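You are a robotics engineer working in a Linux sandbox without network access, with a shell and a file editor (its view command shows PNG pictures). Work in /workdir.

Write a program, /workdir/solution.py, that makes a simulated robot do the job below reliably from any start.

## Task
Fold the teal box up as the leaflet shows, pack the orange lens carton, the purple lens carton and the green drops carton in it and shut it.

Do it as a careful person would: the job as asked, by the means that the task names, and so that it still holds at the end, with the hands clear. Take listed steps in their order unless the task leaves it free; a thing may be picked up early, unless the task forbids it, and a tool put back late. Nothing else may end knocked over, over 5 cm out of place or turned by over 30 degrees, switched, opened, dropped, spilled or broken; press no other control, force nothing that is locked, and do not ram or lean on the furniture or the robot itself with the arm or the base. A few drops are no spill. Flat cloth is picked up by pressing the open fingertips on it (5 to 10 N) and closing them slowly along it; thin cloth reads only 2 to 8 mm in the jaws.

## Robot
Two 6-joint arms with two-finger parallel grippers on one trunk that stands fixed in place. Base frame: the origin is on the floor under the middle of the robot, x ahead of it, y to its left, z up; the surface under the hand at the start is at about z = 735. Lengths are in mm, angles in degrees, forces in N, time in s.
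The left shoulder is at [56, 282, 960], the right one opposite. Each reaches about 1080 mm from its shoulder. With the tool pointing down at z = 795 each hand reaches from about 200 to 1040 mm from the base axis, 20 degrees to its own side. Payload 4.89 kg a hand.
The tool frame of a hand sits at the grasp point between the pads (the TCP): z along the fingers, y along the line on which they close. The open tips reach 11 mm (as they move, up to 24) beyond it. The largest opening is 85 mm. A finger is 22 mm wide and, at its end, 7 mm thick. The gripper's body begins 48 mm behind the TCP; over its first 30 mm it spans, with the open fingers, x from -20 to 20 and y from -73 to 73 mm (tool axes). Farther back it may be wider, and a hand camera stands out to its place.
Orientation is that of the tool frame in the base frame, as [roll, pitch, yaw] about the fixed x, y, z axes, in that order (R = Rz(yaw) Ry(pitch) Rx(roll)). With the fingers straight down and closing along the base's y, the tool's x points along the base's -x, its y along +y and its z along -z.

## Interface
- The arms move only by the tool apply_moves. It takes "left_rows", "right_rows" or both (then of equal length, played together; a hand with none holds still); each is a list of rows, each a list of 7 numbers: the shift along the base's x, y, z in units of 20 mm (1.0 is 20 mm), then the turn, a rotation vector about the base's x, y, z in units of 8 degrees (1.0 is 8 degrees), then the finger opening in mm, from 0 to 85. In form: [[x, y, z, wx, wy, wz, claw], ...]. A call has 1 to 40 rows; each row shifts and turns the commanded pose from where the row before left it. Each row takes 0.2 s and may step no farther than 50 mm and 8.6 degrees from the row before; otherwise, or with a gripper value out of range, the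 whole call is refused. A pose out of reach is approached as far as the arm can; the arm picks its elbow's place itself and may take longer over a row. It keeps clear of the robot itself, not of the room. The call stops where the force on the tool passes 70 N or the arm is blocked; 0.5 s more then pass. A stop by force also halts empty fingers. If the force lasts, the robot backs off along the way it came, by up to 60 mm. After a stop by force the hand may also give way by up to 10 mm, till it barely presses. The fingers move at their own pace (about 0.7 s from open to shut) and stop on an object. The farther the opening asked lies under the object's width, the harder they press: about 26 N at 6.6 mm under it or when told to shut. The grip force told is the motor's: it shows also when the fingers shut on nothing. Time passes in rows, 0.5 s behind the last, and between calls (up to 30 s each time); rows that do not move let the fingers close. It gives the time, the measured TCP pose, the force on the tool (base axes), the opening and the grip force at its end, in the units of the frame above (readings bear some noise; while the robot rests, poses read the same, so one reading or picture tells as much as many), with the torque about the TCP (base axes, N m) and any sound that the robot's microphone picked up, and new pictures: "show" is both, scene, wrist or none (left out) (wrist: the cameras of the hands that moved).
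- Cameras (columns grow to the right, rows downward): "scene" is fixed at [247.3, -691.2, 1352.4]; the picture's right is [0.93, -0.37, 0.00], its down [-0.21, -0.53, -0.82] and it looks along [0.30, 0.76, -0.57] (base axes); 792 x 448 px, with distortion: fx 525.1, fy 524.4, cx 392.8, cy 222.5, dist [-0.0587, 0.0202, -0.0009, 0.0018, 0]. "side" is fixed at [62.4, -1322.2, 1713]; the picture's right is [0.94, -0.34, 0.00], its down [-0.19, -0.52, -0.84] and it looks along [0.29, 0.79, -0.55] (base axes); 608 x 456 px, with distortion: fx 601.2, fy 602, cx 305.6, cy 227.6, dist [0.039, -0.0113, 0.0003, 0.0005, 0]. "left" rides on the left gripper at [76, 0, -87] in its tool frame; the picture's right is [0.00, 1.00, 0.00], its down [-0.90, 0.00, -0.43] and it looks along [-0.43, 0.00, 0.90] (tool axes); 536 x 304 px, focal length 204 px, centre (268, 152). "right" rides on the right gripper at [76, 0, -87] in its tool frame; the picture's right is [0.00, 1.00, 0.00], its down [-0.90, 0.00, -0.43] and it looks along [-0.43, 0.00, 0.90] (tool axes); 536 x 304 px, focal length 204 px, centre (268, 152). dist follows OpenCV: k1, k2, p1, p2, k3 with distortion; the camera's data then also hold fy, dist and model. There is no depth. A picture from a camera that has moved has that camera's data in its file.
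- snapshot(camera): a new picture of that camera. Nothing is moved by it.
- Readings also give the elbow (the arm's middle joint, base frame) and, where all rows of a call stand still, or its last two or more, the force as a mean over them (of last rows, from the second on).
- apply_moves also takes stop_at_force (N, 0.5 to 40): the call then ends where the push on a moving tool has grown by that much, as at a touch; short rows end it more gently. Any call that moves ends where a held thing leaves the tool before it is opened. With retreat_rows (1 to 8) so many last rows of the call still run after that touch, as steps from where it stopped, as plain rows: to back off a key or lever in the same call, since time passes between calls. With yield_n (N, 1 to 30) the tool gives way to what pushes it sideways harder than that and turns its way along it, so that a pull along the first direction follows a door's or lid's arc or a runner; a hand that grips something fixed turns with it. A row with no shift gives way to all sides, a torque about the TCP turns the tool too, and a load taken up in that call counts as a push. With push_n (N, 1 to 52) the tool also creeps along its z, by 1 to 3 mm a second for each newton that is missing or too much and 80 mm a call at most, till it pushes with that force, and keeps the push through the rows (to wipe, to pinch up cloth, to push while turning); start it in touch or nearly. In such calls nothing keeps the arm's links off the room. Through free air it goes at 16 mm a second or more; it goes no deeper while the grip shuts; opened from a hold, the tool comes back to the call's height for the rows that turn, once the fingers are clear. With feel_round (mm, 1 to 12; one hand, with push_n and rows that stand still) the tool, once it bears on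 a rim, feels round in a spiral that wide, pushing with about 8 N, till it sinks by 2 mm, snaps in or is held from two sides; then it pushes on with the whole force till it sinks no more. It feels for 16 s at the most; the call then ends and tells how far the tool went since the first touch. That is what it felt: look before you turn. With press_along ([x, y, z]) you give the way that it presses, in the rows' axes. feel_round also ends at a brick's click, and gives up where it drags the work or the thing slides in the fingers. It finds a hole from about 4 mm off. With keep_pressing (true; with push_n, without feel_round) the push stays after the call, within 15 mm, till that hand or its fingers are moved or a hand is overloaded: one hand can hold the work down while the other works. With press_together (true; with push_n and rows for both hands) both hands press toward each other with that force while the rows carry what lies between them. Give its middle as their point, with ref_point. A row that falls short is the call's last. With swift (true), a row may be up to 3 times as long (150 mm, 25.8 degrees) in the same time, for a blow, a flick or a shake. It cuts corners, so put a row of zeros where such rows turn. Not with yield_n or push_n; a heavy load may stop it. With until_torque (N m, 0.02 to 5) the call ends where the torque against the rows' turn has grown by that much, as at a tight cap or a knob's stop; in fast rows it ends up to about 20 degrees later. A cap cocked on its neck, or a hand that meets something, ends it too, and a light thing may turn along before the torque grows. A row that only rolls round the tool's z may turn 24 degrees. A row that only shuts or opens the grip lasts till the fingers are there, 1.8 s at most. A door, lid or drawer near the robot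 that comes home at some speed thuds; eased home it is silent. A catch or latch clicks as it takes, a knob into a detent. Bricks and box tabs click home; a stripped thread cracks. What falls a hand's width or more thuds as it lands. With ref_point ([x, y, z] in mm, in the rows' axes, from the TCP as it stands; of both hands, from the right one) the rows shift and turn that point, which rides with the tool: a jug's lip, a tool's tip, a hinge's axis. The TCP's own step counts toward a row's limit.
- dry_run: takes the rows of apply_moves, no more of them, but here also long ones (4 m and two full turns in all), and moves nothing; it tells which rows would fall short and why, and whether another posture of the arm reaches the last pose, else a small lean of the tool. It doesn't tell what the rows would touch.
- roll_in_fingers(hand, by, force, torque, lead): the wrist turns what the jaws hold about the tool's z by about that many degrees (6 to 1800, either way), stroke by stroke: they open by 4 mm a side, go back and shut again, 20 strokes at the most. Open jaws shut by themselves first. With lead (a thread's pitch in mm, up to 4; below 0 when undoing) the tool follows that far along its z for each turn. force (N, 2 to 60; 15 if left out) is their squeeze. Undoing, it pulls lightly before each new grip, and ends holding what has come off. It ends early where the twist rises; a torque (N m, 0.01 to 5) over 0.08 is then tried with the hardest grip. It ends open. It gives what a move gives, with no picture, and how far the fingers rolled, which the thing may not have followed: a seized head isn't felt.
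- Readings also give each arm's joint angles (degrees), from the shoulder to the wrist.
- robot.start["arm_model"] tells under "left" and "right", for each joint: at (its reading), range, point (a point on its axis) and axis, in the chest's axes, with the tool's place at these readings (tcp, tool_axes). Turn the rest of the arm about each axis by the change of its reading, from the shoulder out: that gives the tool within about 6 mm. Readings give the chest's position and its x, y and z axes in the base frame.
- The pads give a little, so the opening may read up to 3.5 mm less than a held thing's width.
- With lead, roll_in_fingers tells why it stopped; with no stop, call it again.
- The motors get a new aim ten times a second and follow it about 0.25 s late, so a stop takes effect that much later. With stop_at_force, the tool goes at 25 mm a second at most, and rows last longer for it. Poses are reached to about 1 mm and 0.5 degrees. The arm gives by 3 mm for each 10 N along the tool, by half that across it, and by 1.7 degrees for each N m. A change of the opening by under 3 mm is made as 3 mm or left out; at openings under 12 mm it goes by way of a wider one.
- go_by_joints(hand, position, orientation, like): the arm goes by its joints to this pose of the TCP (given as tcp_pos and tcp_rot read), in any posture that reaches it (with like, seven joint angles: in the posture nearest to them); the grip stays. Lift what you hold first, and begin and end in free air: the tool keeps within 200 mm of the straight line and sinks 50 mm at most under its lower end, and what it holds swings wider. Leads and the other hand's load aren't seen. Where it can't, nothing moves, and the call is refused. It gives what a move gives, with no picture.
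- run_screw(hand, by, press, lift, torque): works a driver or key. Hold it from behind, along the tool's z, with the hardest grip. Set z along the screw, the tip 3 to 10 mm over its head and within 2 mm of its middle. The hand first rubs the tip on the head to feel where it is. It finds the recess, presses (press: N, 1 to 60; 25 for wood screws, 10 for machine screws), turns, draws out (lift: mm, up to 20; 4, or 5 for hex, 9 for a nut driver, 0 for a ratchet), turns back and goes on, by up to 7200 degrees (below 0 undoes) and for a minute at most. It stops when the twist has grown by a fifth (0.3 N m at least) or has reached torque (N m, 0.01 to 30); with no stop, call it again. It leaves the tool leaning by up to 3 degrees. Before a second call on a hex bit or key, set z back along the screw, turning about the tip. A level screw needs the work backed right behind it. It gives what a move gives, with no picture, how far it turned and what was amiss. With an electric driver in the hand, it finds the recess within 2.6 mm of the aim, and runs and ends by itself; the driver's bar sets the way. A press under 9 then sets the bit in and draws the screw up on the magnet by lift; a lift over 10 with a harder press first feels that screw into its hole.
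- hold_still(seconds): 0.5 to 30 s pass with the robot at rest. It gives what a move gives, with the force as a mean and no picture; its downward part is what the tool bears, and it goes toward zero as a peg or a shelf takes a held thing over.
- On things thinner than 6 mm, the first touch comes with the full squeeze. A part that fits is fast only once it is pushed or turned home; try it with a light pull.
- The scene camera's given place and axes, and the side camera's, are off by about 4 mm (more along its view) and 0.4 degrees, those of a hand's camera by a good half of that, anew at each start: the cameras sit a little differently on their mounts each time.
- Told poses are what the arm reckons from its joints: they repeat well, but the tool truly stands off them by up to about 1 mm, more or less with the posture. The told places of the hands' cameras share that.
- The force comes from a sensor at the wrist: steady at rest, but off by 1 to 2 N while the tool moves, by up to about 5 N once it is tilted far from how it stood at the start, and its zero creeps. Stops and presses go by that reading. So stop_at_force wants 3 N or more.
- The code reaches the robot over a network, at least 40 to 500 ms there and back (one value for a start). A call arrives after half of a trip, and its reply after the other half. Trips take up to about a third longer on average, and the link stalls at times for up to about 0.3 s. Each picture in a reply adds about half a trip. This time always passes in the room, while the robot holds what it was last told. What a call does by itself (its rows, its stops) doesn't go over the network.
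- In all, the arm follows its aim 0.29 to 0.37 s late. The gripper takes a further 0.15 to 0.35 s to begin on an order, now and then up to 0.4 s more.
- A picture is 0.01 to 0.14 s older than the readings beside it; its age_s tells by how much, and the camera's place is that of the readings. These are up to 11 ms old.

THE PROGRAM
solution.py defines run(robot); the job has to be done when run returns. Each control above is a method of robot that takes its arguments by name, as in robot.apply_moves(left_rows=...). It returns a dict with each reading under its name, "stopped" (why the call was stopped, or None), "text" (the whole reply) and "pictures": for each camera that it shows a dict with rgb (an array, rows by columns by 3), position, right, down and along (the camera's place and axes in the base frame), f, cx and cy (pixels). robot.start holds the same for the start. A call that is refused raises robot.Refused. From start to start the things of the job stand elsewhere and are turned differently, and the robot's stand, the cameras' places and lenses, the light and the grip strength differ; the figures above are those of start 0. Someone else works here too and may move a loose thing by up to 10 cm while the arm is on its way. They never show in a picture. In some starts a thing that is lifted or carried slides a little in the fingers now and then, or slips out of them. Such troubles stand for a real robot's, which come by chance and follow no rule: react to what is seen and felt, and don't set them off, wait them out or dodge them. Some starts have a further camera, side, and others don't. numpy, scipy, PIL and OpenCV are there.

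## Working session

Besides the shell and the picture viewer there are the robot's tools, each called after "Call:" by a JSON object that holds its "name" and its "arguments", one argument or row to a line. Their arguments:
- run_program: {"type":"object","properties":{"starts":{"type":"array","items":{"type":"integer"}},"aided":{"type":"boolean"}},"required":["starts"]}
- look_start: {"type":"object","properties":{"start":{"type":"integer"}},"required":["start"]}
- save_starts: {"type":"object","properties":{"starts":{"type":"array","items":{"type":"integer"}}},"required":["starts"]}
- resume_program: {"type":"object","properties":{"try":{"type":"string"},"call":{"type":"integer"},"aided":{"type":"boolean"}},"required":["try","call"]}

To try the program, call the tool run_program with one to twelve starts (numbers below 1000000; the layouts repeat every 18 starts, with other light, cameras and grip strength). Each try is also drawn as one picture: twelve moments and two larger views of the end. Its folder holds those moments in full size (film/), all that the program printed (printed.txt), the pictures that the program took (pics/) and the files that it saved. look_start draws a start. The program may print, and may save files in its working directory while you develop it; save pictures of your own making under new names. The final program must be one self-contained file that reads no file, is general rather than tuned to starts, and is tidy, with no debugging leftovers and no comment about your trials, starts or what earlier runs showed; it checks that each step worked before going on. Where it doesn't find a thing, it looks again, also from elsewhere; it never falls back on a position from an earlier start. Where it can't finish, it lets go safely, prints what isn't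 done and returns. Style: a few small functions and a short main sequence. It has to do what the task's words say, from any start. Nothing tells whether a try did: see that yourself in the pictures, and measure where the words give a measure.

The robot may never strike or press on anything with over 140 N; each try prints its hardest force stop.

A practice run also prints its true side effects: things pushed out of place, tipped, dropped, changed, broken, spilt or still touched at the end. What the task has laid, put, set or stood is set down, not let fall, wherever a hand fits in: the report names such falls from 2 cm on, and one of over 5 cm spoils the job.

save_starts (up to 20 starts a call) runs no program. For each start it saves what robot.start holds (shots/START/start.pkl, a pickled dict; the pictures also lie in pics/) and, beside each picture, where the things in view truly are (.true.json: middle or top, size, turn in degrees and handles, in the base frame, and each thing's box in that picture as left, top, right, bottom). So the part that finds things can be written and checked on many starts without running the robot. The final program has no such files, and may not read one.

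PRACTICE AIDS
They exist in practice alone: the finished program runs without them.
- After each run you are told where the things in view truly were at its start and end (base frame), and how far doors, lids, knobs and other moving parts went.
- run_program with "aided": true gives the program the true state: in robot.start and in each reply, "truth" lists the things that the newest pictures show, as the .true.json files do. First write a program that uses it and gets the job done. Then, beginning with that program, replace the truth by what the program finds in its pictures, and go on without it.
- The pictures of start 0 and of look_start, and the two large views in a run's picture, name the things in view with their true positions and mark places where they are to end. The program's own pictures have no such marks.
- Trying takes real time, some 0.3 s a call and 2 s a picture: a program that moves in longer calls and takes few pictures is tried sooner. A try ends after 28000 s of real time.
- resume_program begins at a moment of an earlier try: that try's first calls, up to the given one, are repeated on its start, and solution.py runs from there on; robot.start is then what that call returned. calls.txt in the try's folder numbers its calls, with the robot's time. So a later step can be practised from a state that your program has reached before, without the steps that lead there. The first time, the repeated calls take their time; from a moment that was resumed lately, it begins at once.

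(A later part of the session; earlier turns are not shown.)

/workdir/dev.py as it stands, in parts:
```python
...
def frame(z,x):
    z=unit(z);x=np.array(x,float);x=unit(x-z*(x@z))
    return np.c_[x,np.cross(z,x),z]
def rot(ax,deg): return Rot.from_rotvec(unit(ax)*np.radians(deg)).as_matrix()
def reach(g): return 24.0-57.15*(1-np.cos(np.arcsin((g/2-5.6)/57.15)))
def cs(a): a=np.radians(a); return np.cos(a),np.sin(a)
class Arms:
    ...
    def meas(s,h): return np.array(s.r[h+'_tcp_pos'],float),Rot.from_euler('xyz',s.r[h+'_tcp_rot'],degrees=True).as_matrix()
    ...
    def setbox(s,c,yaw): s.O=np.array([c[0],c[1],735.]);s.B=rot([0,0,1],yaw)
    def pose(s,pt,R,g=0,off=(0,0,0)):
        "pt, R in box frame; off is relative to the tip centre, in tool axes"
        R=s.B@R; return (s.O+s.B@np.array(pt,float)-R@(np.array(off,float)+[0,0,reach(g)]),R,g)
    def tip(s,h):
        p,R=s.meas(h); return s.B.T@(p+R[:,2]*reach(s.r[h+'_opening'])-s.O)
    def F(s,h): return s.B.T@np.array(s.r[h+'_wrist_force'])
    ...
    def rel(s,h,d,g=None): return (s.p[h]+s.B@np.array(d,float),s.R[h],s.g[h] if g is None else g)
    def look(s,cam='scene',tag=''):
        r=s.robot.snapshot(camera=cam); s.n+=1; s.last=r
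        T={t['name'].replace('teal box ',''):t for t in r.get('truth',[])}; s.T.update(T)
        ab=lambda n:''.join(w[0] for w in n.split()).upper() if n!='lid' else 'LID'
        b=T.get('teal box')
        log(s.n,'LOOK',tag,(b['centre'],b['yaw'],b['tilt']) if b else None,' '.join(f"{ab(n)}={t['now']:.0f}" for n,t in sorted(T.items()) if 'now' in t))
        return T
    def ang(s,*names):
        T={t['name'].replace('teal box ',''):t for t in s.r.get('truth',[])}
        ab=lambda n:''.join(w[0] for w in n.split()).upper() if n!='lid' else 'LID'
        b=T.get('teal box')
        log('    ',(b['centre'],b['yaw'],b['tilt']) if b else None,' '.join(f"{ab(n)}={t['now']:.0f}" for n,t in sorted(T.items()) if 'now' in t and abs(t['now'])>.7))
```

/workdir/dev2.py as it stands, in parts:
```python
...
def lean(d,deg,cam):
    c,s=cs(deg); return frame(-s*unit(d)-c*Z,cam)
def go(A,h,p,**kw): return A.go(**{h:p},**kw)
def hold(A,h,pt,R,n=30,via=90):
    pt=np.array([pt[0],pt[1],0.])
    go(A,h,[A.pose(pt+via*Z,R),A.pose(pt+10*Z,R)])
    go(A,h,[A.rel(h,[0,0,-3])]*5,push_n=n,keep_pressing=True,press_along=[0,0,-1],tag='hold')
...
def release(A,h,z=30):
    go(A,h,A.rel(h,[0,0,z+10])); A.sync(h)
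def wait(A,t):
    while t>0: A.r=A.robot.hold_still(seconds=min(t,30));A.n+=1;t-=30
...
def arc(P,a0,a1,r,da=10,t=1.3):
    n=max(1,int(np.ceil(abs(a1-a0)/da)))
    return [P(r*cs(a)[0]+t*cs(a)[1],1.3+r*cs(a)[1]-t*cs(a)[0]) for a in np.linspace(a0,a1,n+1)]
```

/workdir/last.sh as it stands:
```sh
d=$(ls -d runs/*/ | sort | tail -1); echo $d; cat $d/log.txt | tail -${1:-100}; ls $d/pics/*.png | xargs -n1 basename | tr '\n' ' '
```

Call:
{"name": "run_program", "arguments": {
  "starts": [2],
  "aided": true
}}

```text
start 2: the program ran to its end; ended at 31 s after 14 calls; force stops 0; side effects: none; picture: runs/015_start2/film.png
truly, at the start (base frame, mm): teal box middle [452.0, 145.0, 736.0], turned 1.0 degrees; orange lens carton middle [559.0, -322.0, 744.0], turned 42.0 degrees; teal box inside top [452.0, 146.0, 738.0], turned 1.0 degrees; purple lens carton middle [389.0, -286.0, 744.0], turned -69.0 degrees; green drops carton middle [567.0, -116.0, 744.0], turned -111.0 degrees; teal box right side middle [556.0, 146.0, 736.0], turned to -0.0 degrees (shut 90.0, open 0.0); teal box right back ear middle [554.0, 253.0, 736.0], turned to 0.0 degrees (shut 90.0, open 0.0); teal box back wall middle [451.0, 253.0, 736.0], turned to -0.0 degrees (shut 90.0, open 0.0); teal box right front ear middle [557.0, 38.0, 736.0], turned to -0.0 degrees (shut 90.0, open 0.0); teal box right lid wing middle [543.0, 360.0, 736.0], turned to 0.0 degrees (shut 90.0, open 0.0); box leaflet middle [813.0, 43.0, 868.0], turned -85.0 degrees; teal box front wall middle [454.0, 36.0, 736.0], turned to -0.0 degrees (shut 90.0, open 0.0); teal box lid middle [450.0, 356.0, 736.0], turned to 0.0 degrees (shut 90.0, open 0.0); teal box wall top middle [454.0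, 6.0, 736.0], turned to -0.0 degrees (shut 90.0, open 0.0); teal box left side middle [349.0, 144.0, 736.0], turned to -0.0 degrees (shut 90.0, open 0.0); teal box left back ear middle [348.0, 251.0, 736.0], turned to 0.0 degrees (shut 90.0, open 0.0)
truly, at the end (base frame, mm): teal box middle [469.0, 70.0, 737.0], turned 1.0 degrees; orange lens carton middle [559.0, -322.0, 744.0], turned 42.0 degrees; teal box inside top [469.0, 71.0, 738.0], turned 1.0 degrees; purple lens carton middle [381.0, -430.0, 744.0], turned -90.0 degrees; green drops carton middle [471.0, -431.0, 744.0], turned -90.0 degrees; teal box front wall middle [471.0, -39.0, 737.0], turned to 0.0 degrees (shut 90.0, open 0.0); teal box lid middle [466.0, 281.0, 736.0], turned to 0.0 degrees (shut 90.0, open 0.0); teal box wall top middle [471.0, -68.0, 737.0], turned to 0.0 degrees (shut 90.0, open 0.0); teal box back wall middle [467.0, 178.0, 737.0], turned to -0.0 degrees (shut 90.0, open 0.0); teal box inner wall middle [471.0, -98.0, 737.0], turned to 0.0 degrees (shut 90.0, open 0.0); teal box right lid wing middle [558.0, 286.0, 737.0], turned to 0.3 degrees (shut 90.0, open 0.0); teal box left lid wing middle [373.0, 283.0, 737.0], turned to 0.3 degrees (shut 90.0, open 0.0); teal box left front ear middle [368.0, -39.0, 737.0], turned to 0.0 degrees (shut 90.0, open 0.0); teal box right front ear middle [574.0, -36.0, 737.0], turned to 0.1 degrees (shut 90.0, open 0.0); teal box right back ear middle [570.0, 179.0, 737.0], turned to 0.0 degrees (shut 90.0, open 0.0); teal box left back ear middle [364.0, 176.0, 737.0], turned to 0.0 degrees (shut 90.0, open 0.0)
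truly, parts that move: teal box right side turns from 90 (shut) to 0 (open) degrees: -0 at the start, -0 to -0 on the way, 0 at the end; teal box right back ear turns from 90 (shut) to 0 (open) degrees: 0 at the start, 0 to 0 on the way, 0 at the end; teal box back wall turns from 90 (shut) to 0 (open) degrees: -0 at the start, -0 to -0 on the way, -0 at the end; teal box right front ear turns from 90 (shut) to 0 (open) degrees: -0 at the start, -0 to 0.1 on the way, 0.1 at the end; teal box right lid wing turns from 90 (shut) to 0 (open) degrees: 0 at the start, 0 to 0.3 on the way, 0.3 at the end; teal box front wall turns from 90 (shut) to 0 (open) degrees: -0 at the start, -0 to -0 on the way, 0 at the end; teal box lid turns from 90 (shut) to 0 (open) degrees: 0 at the start, 0 to 0 on the way, 0 at the end; teal box wall top turns from 90 (shut) to 0 (open) degrees: -0 at the start, -0 to -0 on the way, 0 at the end
```

```bash
cd /workdir && sh last.sh
```

```text
runs/015_start2/
1  l [587.5 189.5 261.9] F[-0.2  0.7 -0.5] g85.2 e0.2 | r [ 567.9 -115.9    6.8] F[-0.6 -0.1  0.6] g70.4 e1.1 
2 grip l [587.7 189.6 261.8] F[ 0.2  1.1 -0.6] g85.2 e0.0 | r [ 568.  -115.9    4. ] F[-0.4  0.2  0.1] g36.0 e1.1 
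3  l [587.7 189.8 261.9] F[ 0.4  0.1 -0.5] g85.2 e0.2 | r [ 470.9 -430.     4.4] F[-0.4  0.   0.5] g36.0 e1.0 
4  l [587.7 189.5 261.8] F[-0.2  0.5 -0.9] g85.2 e0.1 | r [ 470.6 -430.1  109.2] F[-0.5 -0.1 -0.4] g65.3 e0.6 
5  l [587.7 189.6 261.8] F[ 0.2  0.7 -0.4] g85.2 e0.0 | r [ 389.4 -285.9    6. ] F[-0.8 -0.1  0.8] g70.0 e0.5 
6 grip l [587.7 189.6 261.8] F[ 0.3  0.6 -0.3] g85.2 e0.0 | r [ 389.4 -285.8    3.9] F[-0.4  0.2  0. ] g43.5 e0.7 
7  l [587.6 189.8 261.9] F[ 0.   0.2 -0.4] g85.2 e0.2 | r [ 380.1 -429.8    4.8] F[-0.7  0.   0.4] g43.5 e0.9 
8  l [587.6 189.6 261.8] F[ 0.7  1.4 -0.5] g85.2 e0.1 | r [ 380.1 -430.2  109.1] F[-0.3 -0.3 -0.4] g64.8 e0.8 
9 LOOK  ([452.0, 145.0, 736.0], 1.0, 0) BW=-0 FW=-0 LBE=0 LS=-0 LID=0 RBE=0 RFE=-0 RLW=0 RS=-0 WT=-0
box [452.4 144.8] 0.36
10  l [ -0.5 200.3  15.7] F[ 1.1 -0.1  0. ] g0.0 e0.9 | r [  0.2 -39.9  15.9] F[-1.   0.8  0.9] g0.0 e0.9 
11 press l [  0.1 200.2   4.3] F[0.5 0.3 2.7] g0.0 e7.7 | r [  0.4 -39.8   5.7] F[-1.3  1.1  0.9] g0.0 e6.3 
12 drag l [ -0.5 199.7   4.1] F[-0.2  3.3  4.9] g0.0 e0.6 | r [ -0.6 -40.1   4. ] F[-1.6  3.3  6.3] g0.0 e1.9 
13  l [ -0.2 199.2 103. ] F[ 0.1  0.4 -1.1] g0.0 e1.6 | r [ -0.2 -41.3 101.4] F[-1.   1.1 -0.1] g0.0 e4.5 
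14 LOOK  ([469.0, 70.0, 737.0], 1.0, 0) BW=-0 FW=0 IW=0 LBE=0 LFE=0 LLW=0 LID=0 RBE=0 RFE=0 RLW=0 WT=0
box [469.  70.] 0.7
000_left.png 000_right.png 000_scene.png 000_side.png 012_scene.png 018_scene.png 
```

```bash
cd /workdir && cat >> dev2.py <<'E'
def padlift(A,h,hinge,out,L,cam,N=15,top=55,g=60,al=5,da=2,breaks=(),show='none'):
    "friction lift with the inner pad face of the outer finger"
    out=np.array(out,float);hinge=np.array([hinge[0],hinge[1],0.])
    R=lean(out,al,cam); sg=np.sign(R[:,1]@out)
    P=lambda r,z,g=g:A.pose(hinge+r*out+z*Z,R,g,(0,sg*g/2,0))
    go(A,h,[P(L+8,max(80,A.tip(h)[2])),P(L+8,5)])
    go(A,h,P(L+8,-5),stop_at_force=3,step=1,tag='touch')
    p,Q=A.meas(h); z=(p+Q@[0,sg*g/2,reach(g)])[2]-735; f0=A.F(h)@out
    r=L-3
    go(A,h,P(r,z),step=4,tag='z %.1f'%z)
    for i in range(3):
        f=A.F(h)@out-f0
        if f>N-1.5: break
        r-=min(3,(N-f)/2.5); go(A,h,P(r,z),step=4)
    an=list(np.arange(da,21,da));an+=list(np.arange(an[-1]+4,top+1,4))
    lo=0
    for hi in list(breaks)+[top+1]:
        go(A,h,[P(r*cs(a)[0],z+r*cs(a)[1]) for a in an if lo<a<=hi],tag=f'lift N{N} r{r:.1f} to {hi}',show=show);lo=hi
        if show!='none':A.ang()
    return P
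E
cat > solution.py <<'E'
import sys; sys.path.insert(0,'/workdir')
from dev2 import *
def run(robot):
    A=Arms(robot); A.setbox([469,70],0.7)
    RB=lean(V,40,-U); RF=lean(V,0,-V)
    A.go(right=A.pose([100,-200,150],RF))
    for s,v,hu,L,N,da in ((1,0,76.5,52.5,9,2),(-1,0,76.5,52.5,13,2),(1,226,72.3,44.2,13,2),(-1,226,72.3,44.2,17,2)):
        hold(A,'left',(-30*s,v),RB,40)
        P=padlift(A,'right',(hu*s,v),s*U,L,-V,N=N,da=da,top=40,breaks=(21,))
        A.go(right=A.rel('right',[10*s,0,20]))
        A.go(right=A.rel('right',[0,0,60]))
        A.go(right=A.pose([s*100,v-150,130],RF))
        release(A,'left',80)
    A.look()
E
```

```text
(no output)
```

Call:
{"name": "resume_program", "arguments": {
  "try": "015_start2",
  "call": 14,
  "aided": true
}}

```text
start 2: the program ran to its end; ended at 119 s after 54 calls; force stops 0; side effects: none; picture: runs/016_start2/film.png
truly, at the start (base frame, mm): teal box middle [452.0, 145.0, 736.0], turned 1.0 degrees; orange lens carton middle [559.0, -322.0, 744.0], turned 42.0 degrees; teal box inside top [452.0, 146.0, 738.0], turned 1.0 degrees; purple lens carton middle [389.0, -286.0, 744.0], turned -69.0 degrees; green drops carton middle [567.0, -116.0, 744.0], turned -111.0 degrees; teal box right side middle [556.0, 146.0, 736.0], turned to -0.0 degrees (shut 90.0, open 0.0); teal box right back ear middle [554.0, 253.0, 736.0], turned to 0.0 degrees (shut 90.0, open 0.0); teal box back wall middle [451.0, 253.0, 736.0], turned to -0.0 degrees (shut 90.0, open 0.0); teal box right front ear middle [557.0, 38.0, 736.0], turned to -0.0 degrees (shut 90.0, open 0.0); teal box right lid wing middle [543.0, 360.0, 736.0], turned to 0.0 degrees (shut 90.0, open 0.0); box leaflet middle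 [813.0, 43.0, 868.0], turned -85.0 degrees; teal box front wall middle [454.0, 36.0, 736.0], turned to -0.0 degrees (shut 90.0, open 0.0); teal box lid middle [450.0, 356.0, 736.0], turned to 0.0 degrees (shut 90.0, open 0.0); teal box wall top middle [454.0, 6.0, 736.0], turned to -0.0 degrees (shut 90.0, open 0.0); teal box left side middle [349.0, 144.0, 736.0], turned to -0.0 degrees (shut 90.0, open 0.0); teal box left back ear middle [348.0, 251.0, 736.0], turned to 0.0 degrees (shut 90.0, open 0.0)
truly, at the end (base frame, mm): teal box middle [473.0, 72.0, 737.0], turned 1.0 degrees; orange lens carton middle [559.0, -322.0, 744.0], turned 42.0 degrees; teal box inside top [473.0, 74.0, 738.0], turned 1.0 degrees; purple lens carton middle [381.0, -430.0, 744.0], turned -90.0 degrees; green drops carton middle [471.0, -431.0, 744.0], turned -90.0 degrees; teal box lid middle [470.0, 283.0, 736.0], turned to 0.1 degrees (shut 90.0, open 0.0); teal box right lid wing middle [562.0, 288.0, 741.0], turned to 13.5 degrees (shut 90.0, open 0.0); teal box lid flap middle [468.0, 381.0, 737.0], turned to 0.3 degrees (shut 90.0, open 0.0); teal box left back ear middle [369.0, 178.0, 742.0], turned to 0.1 degrees (shut 90.0, open 0.0); teal box left lid wing middle [378.0, 285.0, 740.0], turned to 10.2 degrees (shut 90.0, open 0.0); teal box left side middle [371.0, 70.0, 742.0], turned to 11.8 degrees (shut 90.0, open 0.0); teal box back wall middle [472.0, 180.0, 737.0], turned to -0.1 degrees (shut 90.0, open 0.0); teal box right back ear middle [574.0, 181.0, 743.0], turned to 0.1 degrees (shut 90.0, open 0.0); teal box left front ear middle [373.0, -37.0, 742.0], turned to 0.0 degrees (shut 90.0, open 0.0); teal box front wall middle [475.0, -36.0, 737.0], turned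 to 0.0 degrees (shut 90.0, open 0.0); teal box right side middle [576.0, 74.0, 743.0], turned to 13.1 degrees (shut 90.0, open 0.0)
truly, parts that move: teal box right side turns from 90 (shut) to 0 (open) degrees: -0 at the start, -0 to 38.1 on the way, 13.1 at the end; teal box right back ear turns from 90 (shut) to 0 (open) degrees: 0 at the start, 0 to 0.1 on the way, 0.1 at the end; teal box back wall turns from 90 (shut) to 0 (open) degrees: -0 at the start, -0.1 to 0.2 on the way, -0.1 at the end; teal box right front ear turns from 90 (shut) to 0 (open) degrees: -0 at the start, -0 to 0.1 on the way, 0.1 at the end; teal box right lid wing turns from 90 (shut) to 0 (open) degrees: 0 at the start, 0 to 38 on the way, 13.5 at the end; teal box front wall turns from 90 (shut) to 0 (open) degrees: -0 at the start, -0 to 0.1 on the way, 0 at the end; teal box lid turns from 90 (shut) to 0 (open) degrees: 0 at the start, -0.2 to 0.1 on the way, 0.1 at the end; teal box wall top turns from 90 (shut) to 0 (open) degrees: -0 at the start, -0 to -0 on the way, 0 at the end
```

```bash
cd /workdir && sh last.sh | cut -c1-190
```

```text
runs/016_start2/
1  l [  2.9 168.9 103.2] F[-0.1  0.1 -0.4] g0.0 e0.5 | r [ 100.5 -199.5  150.1] F[-0.2 -0.4 -0.2] g0.0 e0.7 
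2  l [-30.3   0.1  10. ] F[ 1.8 -0.5 -0.7] g0.0 e0.3 | r [ 100.5 -199.6  150.3] F[-0.4 -0.1  0.4] g0.0 e0.7 
3 hold l [-30.3  -0.1   5.2] F[-4.2 -0.7 39.3] g0.0 e2.0 | r [ 100.  -199.7  150.6] F[-0.4 -0.4  0. ] g0.0 e0.7 
4  l [-30.2  -0.1   5.2] F[-4.8 -0.4 40.2] g0.0 e2.0 | r [106.6  -0.2   8.3] F[-0.1  0.1  0.2] g59.7 e0.9 
5 touch l [-30.2  -0.1   5.2] F[-4.  -1.2 38.8] g0.0 e2.0 | r [106.6   0.3   3.3] F[-0.3  0.4  0.5] g59.7 e0.0 STOP stopped in row 8 (right hand): the force on the tool changed by as muc
6 z 0.8 l [-30.2  -0.1   5.2] F[-4.  -0.7 39.2] g0.0 e2.0 | r [98.6  0.1  4.2] F[5.6 0.9 0. ] g60.9 e2.5 
7  l [-30.2  -0.1   5.2] F[-4.3 -0.8 39.4] g0.0 e2.0 | r [98.3  0.1  4. ] F[7.4 1.3 0.8] g60.9 e3.3 
8 lift N9 r48.3 to 21 l [-30.3  -0.1   5.2] F[-3.9 -0.8 39.3] g0.0 e2.0 | r [95.1  0.2 19.8] F[ 8.4  1.5 -1.4] g60.9 e3.1 
9 lift N9 r48.3 to 41 l [-30.3  -0.1   5.2] F[-3.8 -0.6 38.6] g0.0 e2.0 | r [86.4 -0.2 35.8] F[ 7.2 -0.7  0.9] g60.9 e3.0 
10  l [-30.2  -0.1   5.2] F[-4.1 -0.8 39.4] g0.0 e2.0 | r [94.  -0.2 53.6] F[-0.2 -0.5  0.1] g59.7 e1.0 
11  l [-30.2  -0.1   5.2] F[-4.3 -1.2 39.3] g0.0 e2.0 | r [ 94.4  -0.4 113.3] F[ 0.   0.2 -0.5] g59.7 e1.5 
12  l [-30.2  -0.1   5.2] F[-3.5  0.1 38.9] g0.0 e2.0 | r [ 101.3 -150.8  128.9] F[-0.6 -0.1 -0.1] g0.0 e1.9 
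13  l [-30.1  -0.1  81.9] F[ 0.4 -0.7 -1.1] g0.0 e15.1 | r [ 101.5 -150.2  128.3] F[0.3 0.4 0. ] g0.0 e2.3 
14  l [30.2 -0.1 10.4] F[ 0.9 -0.2  0. ] g0.0 e0.5 | r [ 101.3 -150.3  128.6] F[-0.2 -0.3 -0.3] g0.0 e2.0 
15 hold l [30.3  0.1  5. ] F[-7.  -1.6 40. ] g0.0 e2.2 | r [ 100.8 -150.3  128.9] F[-0.1  0.3 -0.3] g0.0 e1.4 
16  l [30.5  0.1  5. ] F[-6.9 -1.6 40.3] g0.0 e2.3 | r [-106.5   -0.     6.6] F[0.  0.2 0.2] g60.0 e1.2 
17 touch l [30.5  0.1  5. ] F[-6.  -2.3 40. ] g0.0 e2.3 | r [-106.6    0.4    3.1] F[ 0.6  0.4 -0.2] g60.0 e0.0 STOP stopped in row 7 (right hand): the force on the tool changed by as muc
18 z 0.6 l [30.6  0.1  5. ] F[-5.9 -1.3 39.7] g0.0 e2.3 | r [-98.5  -0.4   3.2] F[-7.8 -1.   2.2] g61.2 e2.2 
19  l [30.8  0.2  5. ] F[-5.2 -1.3 39.3] g0.0 e2.4 | r [-98.1  -0.3   3.1] F[-9.5 -1.3  1.1] g61.2 e3.6 
20  l [31.6  0.3  5.2] F[-3.2 -1.9 38.3] g0.0 e2.5 | r [-97.2  -0.2   2.9] F[-11.9   0.    1. ] g61.5 e3.8 
21 lift N13 r46.5 to 21 l [32.3  0.5  5.1] F[-1.9 -1.9 37.9] g0.0 e3.1 | r [-94.1  -0.6  18. ] F[-10.1   0.1  -1.4] g61.2 e3.9 
22 lift N13 r46.5 to 41 l [32.5  0.5  5. ] F[-0.8 -2.1 37.8] g0.0 e3.3 | r [-86.1  -0.5  33.3] F[-10.7   0.4   2.1] g61.5 e3.6 
23  l [32.6  0.5  5.1] F[-1.  -1.6 37.6] g0.0 e3.3 | r [-92.4  -0.2  52.8] F[ 0.1 -0.  -0.2] g60.0 e0.4 
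24  l [32.6  0.5  5. ] F[-1.3 -0.5 38.3] g0.0 e3.4 | r [-92.4  -0.5 113. ] F[ 0.2  0.1 -0.4] g60.0 e0.6 
25  l [32.6  0.5  5. ] F[-1.2 -1.1 38.8] g0.0 e3.4 | r [-100.6 -150.2  129.7] F[-0.2  0.7  0.3] g0.0 e0.8 
26  l [30.2  0.7 80.9] F[ 1.6 -0.2 -0.9] g0.0 e16.1 | r [ -99.5 -150.1  129.2] F[-0.7  0.6  0.2] g0.0 e0.9 
27  l [-30.9 225.4  10.2] F[ 0.6 -0.6 -0.4] g0.0 e1.0 | r [ -99.7 -150.4  129.3] F[-0.5  0.3  0.4] g0.0 e0.9 
28 hold l [-30.7 225.3   5.2] F[-3.7 -4.3 39.2] g0.0 e2.2 | r [-100.  -150.6  129.5] F[-0.2  0.1  0. ] g0.0 e0.8 
29  l [-30.6 225.3   5.2] F[-4.1 -3.5 40. ] g0.0 e2.1 | r [ 93.9 225.7   7.5] F[-0.9 -0.7  1. ] g60.0 e0.8 
30 touch l [-30.6 225.3   5.2] F[-3.4 -3.9 39.5] g0.0 e2.1 | r [ 94.1 225.3   3.1] F[0.3 0.4 1.9] g60.0 e0.0 STOP stopped in row 6 (right hand): the force on the tool changed by as muc
31 z 0.6 l [-30.6 225.4   5.2] F[-4.2 -3.6 39.8] g0.0 e2.1 | r [ 86.8 226.3   3.5] F[8.8 1.8 0.2] g61.2 e3.2 
32  l [-30.6 225.4   5.2] F[-4.  -3.9 39.6] g0.0 e2.1 | r [ 86.5 226.3   3.8] F[11.4  0.9  0.2] g61.5 e4.5 
33  l [-30.6 225.4   5.2] F[-4.7 -3.5 40.1] g0.0 e2.1 | r [ 86.5 226.    4.5] F[12.9  3.5  0.1] g61.5 e5.4 
34 lift N13 r38.6 to 21 l [-30.6 225.4   5.1] F[-4.3 -3.5 40. ] g0.0 e2.2 | r [ 83.9 226.2  17.6] F[10.5  1.   0. ] g61.5 e5.1 
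35 lift N13 r38.6 to 41 l [-30.6 225.4   5.1] F[-3.8 -3.5 38.8] g0.0 e2.2 | r [ 76.8 226.3  30.1] F[9.9 0.5 2.7] g61.2 e5.0 
36  l [-30.6 225.4   5.2] F[-3.9 -3.2 39.5] g0.0 e2.1 | r [ 81.6 226.4  47.1] F[-0.1  0.   0. ] g59.7 e1.0 
37  l [-30.6 225.4   5.2] F[-3.1 -3.7 38.1] g0.0 e2.1 | r [ 82.3 226.2 106.8] F[-0.5 -0.1  0.5] g59.7 e1.3 
38  l [-30.5 225.5   5.1] F[-3.5 -4.2 39.8] g0.0 e2.2 | r [100.5  77.9 129. ] F[ 0.1 -0.1  0. ] g0.0 e2.2 
39  l [-30.4 225.4  84. ] F[ 1.7  0.3 -1.4] g0.0 e13.0 | r [100.5  77.9 128.9] F[-0.6 -0.5  0.1] g0.0 e2.3 
40  l [ 29.9 225.8  11. ] F[ 0.8 -0.4 -0.3] g0.0 e0.9 | r [100.4  77.8 129.2] F[-0.3 -0.2  0. ] g0.0 e2.0 
41 hold l [ 29.8 225.9   5. ] F[-4.9 -5.2 40.1] g0.0 e2.2 | r [ 99.9  77.5 129.5] F[-0.  -0.1 -0.2] g0.0 e1.6 
42  l [ 29.8 226.    5. ] F[-4.5 -5.4 40.2] g0.0 e2.2 | r [-94.9 227.3   6.7] F[-0.1  0.3  0.4] g60.0 e1.6 
43 touch l [ 29.9 226.    5. ] F[-4.5 -5.  40.2] g0.0 e2.2 | r [-94.7 227.2   3.3] F[-0.3  0.2  0. ] g60.0 e0.0 STOP stopped in row 7 (right hand): the force on the tool changed by as muc
44 z 0.9 l [ 29.9 226.    5. ] F[-4.2 -5.2 39.9] g0.0 e2.2 | r [-84.9 225.5   3.3] F[-5.6  0.3  1.3] g60.9 e1.4 
45  l [ 29.9 226.1   5. ] F[-3.9 -5.3 39.6] g0.0 e2.2 | r [-84.5 225.6   3. ] F[-10.3  -1.3   0.6] g61.5 e3.8 
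46  l [ 31.2 226.5   5.1] F[-0.1 -4.4 37.9] g0.0 e2.4 | r [-82.7 225.8   2.7] F[-13.7   0.4   1.1] g62.1 e4.8 
47  l [ 31.6 226.6   5.1] F[ 0.8 -3.8 37.9] g0.0 e2.7 | r [-82.2 225.9   2.7] F[-14.9   0.2   1.5] g62.4 e5.7 
48 lift N17 r34.0 to 21 l [ 32.1 226.7   5.1] F[ 2.5 -3.8 38. ] g0.0 e3.0 | r [-80.4 225.8  13.4] F[-14.4  -0.3  -0.9] g62.4 e6.2 
49 lift N17 r34.0 to 41 l [ 32.2 226.8   5.1] F[ 1.1 -2.9 41.1] g0.0 e3.1 | r [-74.5 226.2  26. ] F[-14.7  -0.4   3.3] g62.7 e5.7 
50  l [ 32.3 226.8   5.1] F[ 0.5 -2.4 41.6] g0.0 e3.2 | r [-78.1 225.   44.7] F[ 0.3  0.5 -0.3] g60.0 e1.1 
51  l [ 32.3 226.8   5.1] F[ 0.8 -3.1 38.1] g0.0 e3.2 | r [-78.7 225.4 103.9] F[ 0.   0.4 -0.5] g60.0 e1.5 
52  l [ 32.3 226.8   5.1] F[ 0.8 -3.2 38.6] g0.0 e3.2 | r [-100.4   75.2  129.1] F[-0.2 -0.2  0.4] g0.0 e1.4 
53  l [ 29.9 226.5  82.2] F[ 0.6 -0.7 -0.8] g0.0 e14.9 | r [-99.7  75.7 129. ] F[-0.1  0.2  0.1] g0.0 e1.1 
54 LOOK  ([473.0, 72.0, 737.0], 1.0, 0) BW=-0 FW=0 LBE=0 LFE=0 LLW=10 LS=12 LID=0 LF=0 RBE=0 RLW=14 RS=13
020_scene.png 087_scene.png 
```

```bash
cd /workdir && cat > dev3.py <<'E'
from dev2 import *
def tipz(A,h,off):
    p,Q=A.meas(h); return (p+Q@(np.array(off,float)+[0,0,reach(A.g[h])]))[2]-735
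def edge_lift(A,h,hinge,out,L,cam,N=9,top=56,g=50,al=6,da=2):
    "friction lift with the inner pad face of the outer finger; returns pose maker"
    out=np.array(out,float);hinge=np.array([hinge[0],hinge[1],0.])
    R=lean(out,al,cam); sg=np.sign(R[:,1]@out)
    def P(r,z,g=g,Q=R,x=0,d=0*U): return A.pose(hinge+d+r*out+z*Z,Q,g,(x,sg*g/2,0))
    go(A,h,[P(L+8,max(90,A.tip(h)[2])),P(L+8,5)])
    go(A,h,P(L+8,-5),stop_at_force=3,step=1)
    z=tipz(A,h,(0,sg*g/2,0)); f0=A.F(h)@out
    r=L-3
    go(A,h,P(r,z),step=4)
    for i in range(4):
        f=A.F(h)@out-f0
        if f>N-2: break
        r-=min(3,(N-f)/2.3); go(A,h,P(r,z),step=4)
    da=da*50/L
    an=list(np.arange(da,min(top,21),da));an+=list(np.linspace(an[-1],top,int((top-an[-1])/2.5/da)+2)[1:])
    go(A,h,[P(r*cs(a)[0],z+r*cs(a)[1]) for a in an],tag=f'lift z{z:.1f} r{r:.1f} f{f:.1f}')
    return P,R
def side(A,s,t=0,top=133):
    hold(A,'left',(-30*s,0),lean(V,40,-U),40)
    P,R=edge_lift(A,'right',(76.5*s,-15),s*U,52.5,-V)
    Q=rot(U,20)@lean(s*U,0,-V)
    PP=lambda r,z:P(r,z,30,Q,11)
    c=lambda r,z:P(r,z,50,R,11,-11*V)
    go(A,'right',[c(18,39),c(5,38)],step=6)
    go(A,'right',[P(5,38,30,Q,11,-11*V)]+arc(lambda r,z:P(r,z,30,Q,11,-11*V),90,top,40),step=8,tag='over',show='scene'); A.ang()
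    wait(A,t)
    go(A,'right',[P(25,45,30,Q,11,-11*V),P(25,110,30,Q,11,-11*V)],step=20)
    go(A,'right',A.pose([0,-130,130],lean(V,0,-V),50))
    release(A,'left',80)
    A.look()
E
cat > solution.py <<'E'
import sys; sys.path.insert(0,'/workdir')
from dev3 import *
def run(robot):
    A=Arms(robot); A.setbox([469,70],0.7)
    A.go(right=A.pose([100,-200,150],lean(V,0,-V)))
    side(A,1,60)
    side(A,-1,10)
E
```

```text
(no output)
```

Call:
{"name": "resume_program", "arguments": {
  "try": "015_start2",
  "call": 14,
  "aided": true
}}

```text
start 2: the program ran to its end; ended at 154 s after 30 calls; force stops 0; side effects: none; picture: runs/017_start2/film.png
truly, at the start (base frame, mm): teal box middle [452.0, 145.0, 736.0], turned 1.0 degrees; orange lens carton middle [559.0, -322.0, 744.0], turned 42.0 degrees; teal box inside top [452.0, 146.0, 738.0], turned 1.0 degrees; purple lens carton middle [389.0, -286.0, 744.0], turned -69.0 degrees; green drops carton middle [567.0, -116.0, 744.0], turned -111.0 degrees; teal box right side middle [556.0, 146.0, 736.0], turned to -0.0 degrees (shut 90.0, open 0.0); teal box right back ear middle [554.0, 253.0, 736.0], turned to 0.0 degrees (shut 90.0, open 0.0); teal box back wall middle [451.0, 253.0, 736.0], turned to -0.0 degrees (shut 90.0, open 0.0); teal box right front ear middle [557.0, 38.0, 736.0], turned to -0.0 degrees (shut 90.0, open 0.0); teal box right lid wing middle [543.0, 360.0, 736.0], turned to 0.0 degrees (shut 90.0, open 0.0); box leaflet middle [813.0, 43.0, 868.0], turned -85.0 degrees; teal box front wall middle [454.0, 36.0, 736.0], turned to -0.0 degrees (shut 90.0, open 0.0); teal box lid middle [450.0, 356.0, 736.0], turned to 0.0 degrees (shut 90.0, open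 0.0); teal box wall top middle [454.0, 6.0, 736.0], turned to -0.0 degrees (shut 90.0, open 0.0); teal box left side middle [349.0, 144.0, 736.0], turned to -0.0 degrees (shut 90.0, open 0.0); teal box left back ear middle [348.0, 251.0, 736.0], turned to 0.0 degrees (shut 90.0, open 0.0)
truly, at the end (base frame, mm): teal box middle [471.0, 71.0, 736.0], turned 1.0 degrees; orange lens carton middle [559.0, -322.0, 744.0], turned 42.0 degrees; teal box inside top [471.0, 72.0, 738.0], turned 1.0 degrees; purple lens carton middle [381.0, -430.0, 744.0], turned -90.0 degrees; green drops carton middle [471.0, -431.0, 744.0], turned -90.0 degrees; teal box right side middle [554.0, 72.0, 762.0], turned to 76.9 degrees (shut 90.0, open 0.0); teal box right back ear middle [552.0, 179.0, 762.0], turned to 0.1 degrees (shut 90.0, open 0.0); teal box left side middle [388.0, 69.0, 762.0], turned to 75.7 degrees (shut 90.0, open 0.0); teal box back wall middle [470.0, 179.0, 737.0], turned to 0.2 degrees (shut 90.0, open 0.0); teal box wall top middle [473.0, -68.0, 737.0], turned to -0.0 degrees (shut 90.0, open 0.0); teal box left front ear middle [389.0, -38.0, 762.0], turned to 0.0 degrees (shut 90.0, open 0.0); teal box front wall middle [473.0, -38.0, 737.0], turned to 0.1 degrees (shut 90.0, open 0.0); teal box right front ear middle [555.0, -36.0, 762.0], turned to 0.1 degrees (shut 90.0, open 0.0); teal box inner wall middle [473.0, -97.0, 737.0], turned to -0.0 degrees (shut 90.0, open 0.0); teal box left back ear middle [387.0, 177.0, 762.0], turned to 0.1 degrees (shut 90.0, open 0.0); teal box lid middle [468.0, 282.0, 737.0], turned to -0.2 degrees (shut 90.0, open 0.0)
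truly, parts that move: teal box right side turns from 90 (shut) to 0 (open) degrees: -0 at the start, -0 to 129.8 on the way, 76.9 at the end; teal box right back ear turns from 90 (shut) to 0 (open) degrees: 0 at the start, 0 to 0.1 on the way, 0.1 at the end; teal box back wall turns from 90 (shut) to 0 (open) degrees: -0 at the start, -0 to 0.3 on the way, 0.2 at the end; teal box right front ear turns from 90 (shut) to 0 (open) degrees: -0 at the start, -0 to 0.1 on the way, 0.1 at the end; teal box right lid wing turns from 90 (shut) to 0 (open) degrees: 0 at the start, 0 to 0.3 on the way, 0.3 at the end; teal box front wall turns from 90 (shut) to 0 (open) degrees: -0 at the start, -0 to 0.1 on the way, 0.1 at the end; teal box lid turns from 90 (shut) to 0 (open) degrees: 0 at the start, -0.3 to 0 on the way, -0.2 at the end; teal box wall top turns from 90 (shut) to 0 (open) degrees: -0 at the start, -0 to -0 on the way, -0 at the end
```

```bash
cd /workdir && sh last.sh | cut -c1-190
```

```text
runs/017_start2/
1  l [  2.9 168.9 103.2] F[-0.1  0.1 -0.4] g0.0 e0.5 | r [ 100.5 -199.5  150.1] F[-0.2 -0.4 -0.2] g0.0 e0.7 
2  l [-30.3   0.1  10. ] F[ 1.8 -0.5 -0.7] g0.0 e0.3 | r [ 100.5 -199.6  150.3] F[-0.4 -0.1  0.4] g0.0 e0.7 
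3 hold l [-30.3  -0.1   5.2] F[-4.6 -0.9 38.8] g0.0 e2.0 | r [ 100.  -199.7  150.6] F[-0.5 -0.4 -0.1] g0.0 e0.7 
4  l [-30.2  -0.1   5.2] F[-4.3 -1.5 38.8] g0.0 e2.0 | r [112.2 -14.9   7.7] F[-0.1 -0.5  1.3] g50.3 e0.1 
5  l [-30.2  -0.1   5.2] F[-4.3 -1.1 38.9] g0.0 e2.0 | r [112.3 -14.9   3.1] F[-0.  -0.4  0.6] g50.3 e0.0 STOP stopped in row 9 (right hand): the force on the tool changed by as muc
6  l [-30.2  -0.1   5.2] F[-4.  -0.9 38.8] g0.0 e2.0 | r [103.4 -14.9   3.4] F[5.5 1.7 0.1] g51.7 e2.0 
7  l [-30.2  -0.1   5.2] F[-4.9 -1.  39.6] g0.0 e2.0 | r [102.9 -14.9   3.9] F[ 8.8  1.2 -0.3] g52.0 e3.1 
8 lift z0.4 r48.0 f8.8 l [-30.3  -0.1   5.2] F[-4.5 -0.5 39. ] g0.0 e2.0 | r [ 81.5 -14.8  45.2] F[6.2 0.1 2.4] g51.7 e3.5 
9  l [-30.3  -0.1   5.2] F[-3.8 -0.9 38.5] g0.0 e2.0 | r [ 63.7 -15.2  53. ] F[10.5 -3.5 22.5] g53.2 e13.4 
10 over l [-30.3  -0.1   5.2] F[-3.9 -1.  38.9] g0.0 e2.0 | r [ 36.2 -16.   37.3] F[1.3 0.1 3.5] g30.4 e2.3 
     ([469.0, 69.0, 736.0], 1.0, 0) RS=128
13  l [-29.1   0.3   5.1] F[-2.6 -0.8 38.4] g0.0 e2.3 | r [ 86.4 -15.3 113.4] F[-0.6  1.1  0.4] g29.9 e0.6 
14  l [-29.1   0.3   5.1] F[-1.6  0.2 37.9] g0.0 e2.3 | r [   0.5 -130.3  128.9] F[ 0.   0.2 -0.1] g50.0 e1.3 
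15  l [-29.4   0.8  81.5] F[ 0.8  0.6 -1. ] g0.0 e15.5 | r [   1.1 -130.   128.9] F[0.1 0.2 0.5] g50.0 e1.6 
16 LOOK  ([469.0, 70.0, 736.0], 1.0, 0) BW=0 FW=0 IW=-0 LBE=0 LFE=0 LS=0 LID=-0 RBE=0 RFE=0 RS=77 WT=-0
17  l [29.3 -0.1 10.1] F[ 0.8 -0.6 -0.4] g0.0 e0.7 | r [   0.9 -130.1  129.1] F[-0.5  0.5  0.1] g50.0 e1.3 
18 hold l [29.2 -0.2  5.1] F[-6.  -1.9 39.5] g0.0 e2.3 | r [   0.6 -130.1  129.3] F[-0.1 -0.2  0.5] g50.0 e0.9 
19  l [29.3 -0.2  5.1] F[-6.  -2.1 39.7] g0.0 e2.3 | r [-111.1  -15.6    6.7] F[ 0.1  0.1 -0.2] g50.0 e1.5 
20  l [29.4 -0.2  5.1] F[-5.3 -2.3 39.2] g0.0 e2.3 | r [-111.4  -15.6    3.4] F[-0.2  0.1  0.3] g50.0 e0.0 STOP stopped in row 7 (right hand): the force on the tool changed by as muc
21  l [29.5 -0.2  5.1] F[-5.2 -2.  39.1] g0.0 e2.3 | r [-103.1  -15.     3.3] F[-5.2 -0.5  1.7] g50.8 e1.8 
22  l [29.6 -0.2  5.1] F[-4.5 -1.8 38.7] g0.0 e2.2 | r [-102.6  -14.9    3.1] F[-9.  -1.5  0.8] g51.2 e3.1 
23 lift z0.8 r47.8 f8.8 l [30.6 -0.3  5.3] F[-1.8 -2.  38.2] g0.0 e2.0 | r [-81.7 -15.1  43.9] F[-8.8 -0.7  3.6] g51.7 e3.1 
24  l [30.8 -0.2  5.3] F[-1.3 -1.7 40.6] g0.0 e2.1 | r [-60.4 -14.9  54. ] F[-12.1  -6.4  30. ] g53.2 e13.2 
25 over l [30.9 -0.1  5.3] F[-2.5 -2.2 41.6] g0.0 e2.1 | r [-35.5 -15.7  36.3] F[-2.5  0.7  5.2] g29.9 e1.2 
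     ([471.0, 70.0, 736.0], 1.0, 0) LS=128 RS=77
27  l [31.1  0.1  5.2] F[-1.4 -1.1 40.9] g0.0 e2.3 | r [-86.3 -15.3 113.2] F[-1.1  1.6  0.3] g29.6 e0.7 
28  l [31.1  0.1  5.2] F[-1.8 -1.2 41.2] g0.0 e2.3 | r [  -0.1 -129.7  129.8] F[-0.5  0.4  0.6] g49.6 e0.2 
29  l [29.6  0.1 80.7] F[ 1.1 -0.  -0.8] g0.0 e16.4 | r [   0.4 -129.4  129.5] F[-0.3  0.3 -0.1] g49.6 e0.8 
30 LOOK  ([471.0, 71.0, 736.0], 1.0, 0) BW=0 FW=0 IW=-0 LBE=0 LFE=0 LS=76 LID=-0 RBE=0 RFE=0 RS=77 WT=-0
021_scene.png 034_scene.png 042_scene.png 053_scene.png 059_scene.png 
```

```bash
cd /workdir && cat >> dev3.py <<'E'
def ear(A,h,s,e,phi=150,t=5,sig=84):
    "s: side sign, e: -1 front, +1 back"
    R=lean(V,0,e*V); g=70; sg=np.sign(R[:,1]@(s*U))
    hu=76.5+33/np.tan(np.radians(sig)); z=30
    def P(a,r=36,z=z,clear=0):
        c,sn=cs(a); d=np.array([-s*sn,e*c,0]); n=np.array([s*c,e*sn,0])
        sup=11*abs(sn)+(9.5*c if c>0 else 0)+1.3+clear
        return A.pose(np.array([s*hu,e*79.3,z])+r*d+sup*n,R,g,(0,-sg*g/2,0))
    go(A,h,[P(0,clear=14,z=100),P(0,clear=14)],tag='ear')
    go(A,h,[P(a) for a in range(0,131,10)],step=10,tag='swing',show='scene');A.ang()
    w=2.6+46*np.tan(np.radians(180-phi))
    Q=lambda g,z=z:A.pose([s*(hu+1.3-w/2),e*(79.3-35),z],R,g)
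    go(A,h,[Q(g)],step=8)
    go(A,h,[Q(w)]*5,tag=f'pinch {w:.1f}',show='scene');A.ang()
    wait(A,t)
    go(A,h,[Q(w+12)]*3+[Q(w+12,100)],show='scene');A.ang()
E
cat > solution.py <<'E'
import sys; sys.path.insert(0,'/workdir')
from dev3 import *
def run(robot):
    A=Arms(robot); A.setbox([471,71],0.7)
    hold(A,'left',(0,45),lean(V,40,-U),30)
    ear(A,'right',1,-1,150,5)
    ear(A,'right',-1,-1,156,5)
    A.look()
    A.look('side')
E
```

```text
(no output)
```

Call:
{"name": "resume_program", "arguments": {
  "try": "017_start2",
  "call": 30,
  "aided": true
}}

```text
start 2: the program ran to its end; ended at 156 s after 16 calls; force stops 0; side effects: parcel is still touched; picture: runs/018_start2/film.png
truly, at the start (base frame, mm): teal box middle [452.0, 145.0, 736.0], turned 1.0 degrees; orange lens carton middle [559.0, -322.0, 744.0], turned 42.0 degrees; teal box inside top [452.0, 146.0, 738.0], turned 1.0 degrees; purple lens carton middle [389.0, -286.0, 744.0], turned -69.0 degrees; green drops carton middle [567.0, -116.0, 744.0], turned -111.0 degrees; teal box right side middle [556.0, 146.0, 736.0], turned to -0.0 degrees (shut 90.0, open 0.0); teal box right back ear middle [554.0, 253.0, 736.0], turned to 0.0 degrees (shut 90.0, open 0.0); teal box back wall middle [451.0, 253.0, 736.0], turned to -0.0 degrees (shut 90.0, open 0.0); teal box right front ear middle [557.0, 38.0, 736.0], turned to -0.0 degrees (shut 90.0, open 0.0); teal box right lid wing middle [543.0, 360.0, 736.0], turned to 0.0 degrees (shut 90.0, open 0.0); box leaflet middle [813.0, 43.0, 868.0], turned -85.0 degrees; teal box front wall middle [454.0, 36.0, 736.0], turned to -0.0 degrees (shut 90.0, open 0.0); teal box lid middle [450.0, 356.0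, 736.0], turned to 0.0 degrees (shut 90.0, open 0.0); teal box wall top middle [454.0, 6.0, 736.0], turned to -0.0 degrees (shut 90.0, open 0.0); teal box left side middle [349.0, 144.0, 736.0], turned to -0.0 degrees (shut 90.0, open 0.0); teal box left back ear middle [348.0, 251.0, 736.0], turned to 0.0 degrees (shut 90.0, open 0.0)
truly, at the end (base frame, mm): teal box middle [470.0, 97.0, 736.0], turned 9.0 degrees; orange lens carton middle [559.0, -322.0, 744.0], turned 42.0 degrees; teal box inside top [470.0, 99.0, 738.0], turned 9.0 degrees; purple lens carton middle [381.0, -430.0, 744.0], turned -90.0 degrees; green drops carton middle [471.0, -431.0, 744.0], turned -90.0 degrees; teal box back wall middle [454.0, 204.0, 737.0], turned to 0.2 degrees (shut 90.0, open 0.0); teal box right side middle [551.0, 109.0, 763.0], turned to 77.7 degrees (shut 90.0, open 0.0); teal box right back ear middle [536.0, 216.0, 762.0], turned to -1.2 degrees (shut 90.0, open 0.0); teal box left side middle [368.0, 82.0, 737.0], turned to 0.2 degrees (shut 90.0, open 0.0); teal box left back ear middle [352.0, 188.0, 737.0], turned to 1.3 degrees (shut 90.0, open 0.0); teal box left front ear middle [384.0, -24.0, 737.0], turned to 0.0 degrees (shut 90.0, open 0.0); teal box front wall middle [486.0, -10.0, 736.0], turned to -0.0 degrees (shut 90.0, open 0.0); teal box right front ear middle [566.0, 3.0, 763.0], turned to 2.4 degrees (shut 90.0, open 0.0); teal box wall top middle [491.0, -39.0, 737.0], turned to 0.3 degrees (shut 90.0, open 0.0); teal box lid middle [439.0, 306.0, 737.0], turned to -0.3 degrees (shut 90.0, open 0.0); teal box inner wall middle [495.0, -69.0, 737.0], turned to 1.3 degrees (shut 90.0, open 0.0)
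truly, parts that move: teal box right side turns from 90 (shut) to 0 (open) degrees: -0 at the start, -0 to 132.7 on the way, 77.7 at the end; teal box right back ear turns from 90 (shut) to 0 (open) degrees: 0 at the start, -4.8 to 0.1 on the way, -1.2 at the end; teal box back wall turns from 90 (shut) to 0 (open) degrees: -0 at the start, -0 to 3.7 on the way, 0.2 at the end; teal box right front ear turns from 90 (shut) to 0 (open) degrees: -0 at the start, -0 to 3.9 on the way, 2.4 at the end; teal box right lid wing turns from 90 (shut) to 0 (open) degrees: 0 at the start, 0 to 0.3 on the way, 0.2 at the end; teal box front wall turns from 90 (shut) to 0 (open) degrees: -0 at the start, -3.1 to 0.1 on the way, -0 at the end; teal box lid turns from 90 (shut) to 0 (open) degrees: 0 at the start, -0.3 to 0.2 on the way, -0.3 at the end; teal box wall top turns from 90 (shut) to 0 (open) degrees: -0 at the start, -0 to 0.8 on the way, 0.3 at the end
```

```bash
cd /workdir && sh last.sh | cut -c1-190
```

```text
runs/018_start2/
1  l [-0.7 45.1 10.9] F[ 1.  -0.7 -0.6] g0.0 e1.1 | r [  -1.1 -131.2  129.4] F[-0.  -0.4  0. ] g50.0 e0.4 
2 hold l [-0.2 45.   5.4] F[-3.5 -2.8 30.7] g0.0 e1.8 | r [  -1.3 -131.3  129.5] F[0.1 0.1 0.5] g50.0 e0.6 
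3 ear l [-0.1 45.   5.4] F[-3.7 -2.7 31.5] g0.0 e1.8 | r [ 140.2 -115.8   30.2] F[-0.3  0.2  0.7] g70.0 e0.7 
4 swing l [ 1.8 51.3  6.2] F[-1.6 19.1 30.4] g0.0 e6.5 | r [ 83.1 -71.7  30.3] F[  4.6 -25.1   1.2] g72.8 e8.2 
     ([475.0, 78.0, 740.0], 5.0, 3) BW=3 FW=-2 IW=1 LBE=3 RBE=-4 RFE=4 RS=127 WT=1
5  l [-0.5 51.6  7.7] F[-6.  19.8 32.1] g0.0 e6.5 | r [ 71.1 -55.5  28.2] F[ 13.3 -32.   -3. ] g71.6 e12.1 
6 pinch 29.2 l [ 1.2 49.5  5.1] F[ 0.2 12.2 29.2] g0.0 e5.0 | r [ 67.6 -50.2  29.5] F[  5.1 -15.2  -0.2] g31.6 e5.7 
     ([470.0, 99.0, 736.0], 9.0, 0) IW=1 LBE=1 RBE=-1 RFE=1 RS=124
8  l [ 0.9 49.1  5.2] F[-0.6  9.1 29.3] g0.0 e4.6 | r [ 66.4 -44.5 100.5] F[-0.5 -0.3  0.4] g41.7 e0.6 
     ([470.0, 98.0, 736.0], 9.0, 0) IW=1 LBE=1 RBE=-1 RFE=2 RS=78
9 ear l [ 1.1 48.8  5.3] F[-1.3  8.  30.8] g0.0 e4.3 | r [-141.4 -116.1   30.4] F[0.1 0.3 0.8] g70.7 e1.8 
10 swing l [ 1.1 48.4  5.3] F[-0.3  7.8 29.6] g0.0 e4.0 | r [-81.8 -64.3  30.2] F[-0.2 -0.5  0.5] g70.7 e1.0 
     ([470.0, 98.0, 736.0], 9.0, 0) IW=1 LBE=1 RBE=-1 RFE=2 RS=78
11  l [ 1.1 48.3  5.3] F[-1.   7.2 29.8] g0.0 e3.9 | r [-70.6 -44.7  30.5] F[-0.  -0.2 -0.3] g70.7 e1.1 
12 pinch 23.1 l [ 1.1 48.2  5.1] F[-0.7  6.9 29.9] g0.0 e4.0 | r [-70.3 -45.4  30. ] F[-0.1  0.4 -0.2] g22.8 e1.1 
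     ([470.0, 98.0, 736.0], 9.0, 0) IW=1 LBE=1 RBE=-1 RFE=2 RS=78
14  l [ 1.2 48.   5.1] F[ 0.1  6.5 29.7] g0.0 e3.9 | r [-70.8 -44.6 100.1] F[-0.1  0.4 -0.1] g35.5 e1.1 
     ([470.0, 97.0, 736.0], 9.0, 0) IW=1 LBE=1 RBE=-1 RFE=2 RS=78
15 LOOK  ([470.0, 97.0, 736.0], 9.0, 0) BW=0 FW=-0 IW=1 LBE=1 LFE=0 LS=0 LID=-0 RBE=-1 RFE=2 RS=78 WT=0
16 LOOK  ([470.0, 97.0, 736.0], 9.0, 0) BW=0 FW=-0 IW=1 LBE=1 LFE=0 LS=0 LID=-0 RBE=-1 RFE=2 RS=78 WT=0
043_scene.png 047_scene.png 049_scene.png 051_scene.png 053_scene.png 055_scene.png 057_scene.png 058_scene.png 059_side.png 
```

```bash
cd /workdir && tail -3 runs/017_start2/calls.txt; cat >> dev3.py <<'E'
def ear(A,h,s,e,phi=148,t=5,r=44,z=24):
    "s: side sign, e: -1 front, +1 back"
    def P(a,g,z=z,du=0):
        c,sn=cs(a); d=np.array([-s*sn,e*c,0])
        return A.pose(np.array([s*(76.5+du),e*79.3,z])+r*d,frame(-Z,s*d),g)
    go(A,h,[P(0,36,110,4),P(0,36,z,4)],tag='ear')
    go(A,h,[P(0,0,z,2)]*2+[P(0,0)]*3,tag='grip')
    go(A,h,[P(a,0) for a in np.linspace(0,phi,22)],tag='swing',show='scene');A.ang()
    wait(A,t)
    go(A,h,[P(a,0) for a in np.linspace(phi,90,9)])
    go(A,h,[P(90,20)]*3+[P(90,20,110)],show='scene');A.ang()
E
cat > solution.py <<'E'
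import sys; sys.path.insert(0,'/workdir')
from dev3 import *
def run(robot):
    A=Arms(robot); A.setbox([471,71],0.7)
    hold(A,'left',(0,110),lean(V,40,-U),20)
    ear(A,'right',1,-1,145,5)
    ear(A,'right',-1,-1,150,5)
    A.look()
    A.look('side')
E
cat > last.sh <<'E'
d=$(ls -d runs/*/ | sort | tail -1); echo $d $(tail -1 $d/calls.txt); cat $d/log.txt | tail -${1:-100} | cut -c1-200; ls $d/pics/*.png | xargs -n1 basename | tr '\n' ' '
E
```

```text
42 152.3 s apply_moves
43 153.5 s apply_moves
44 153.6 s snapshot
```

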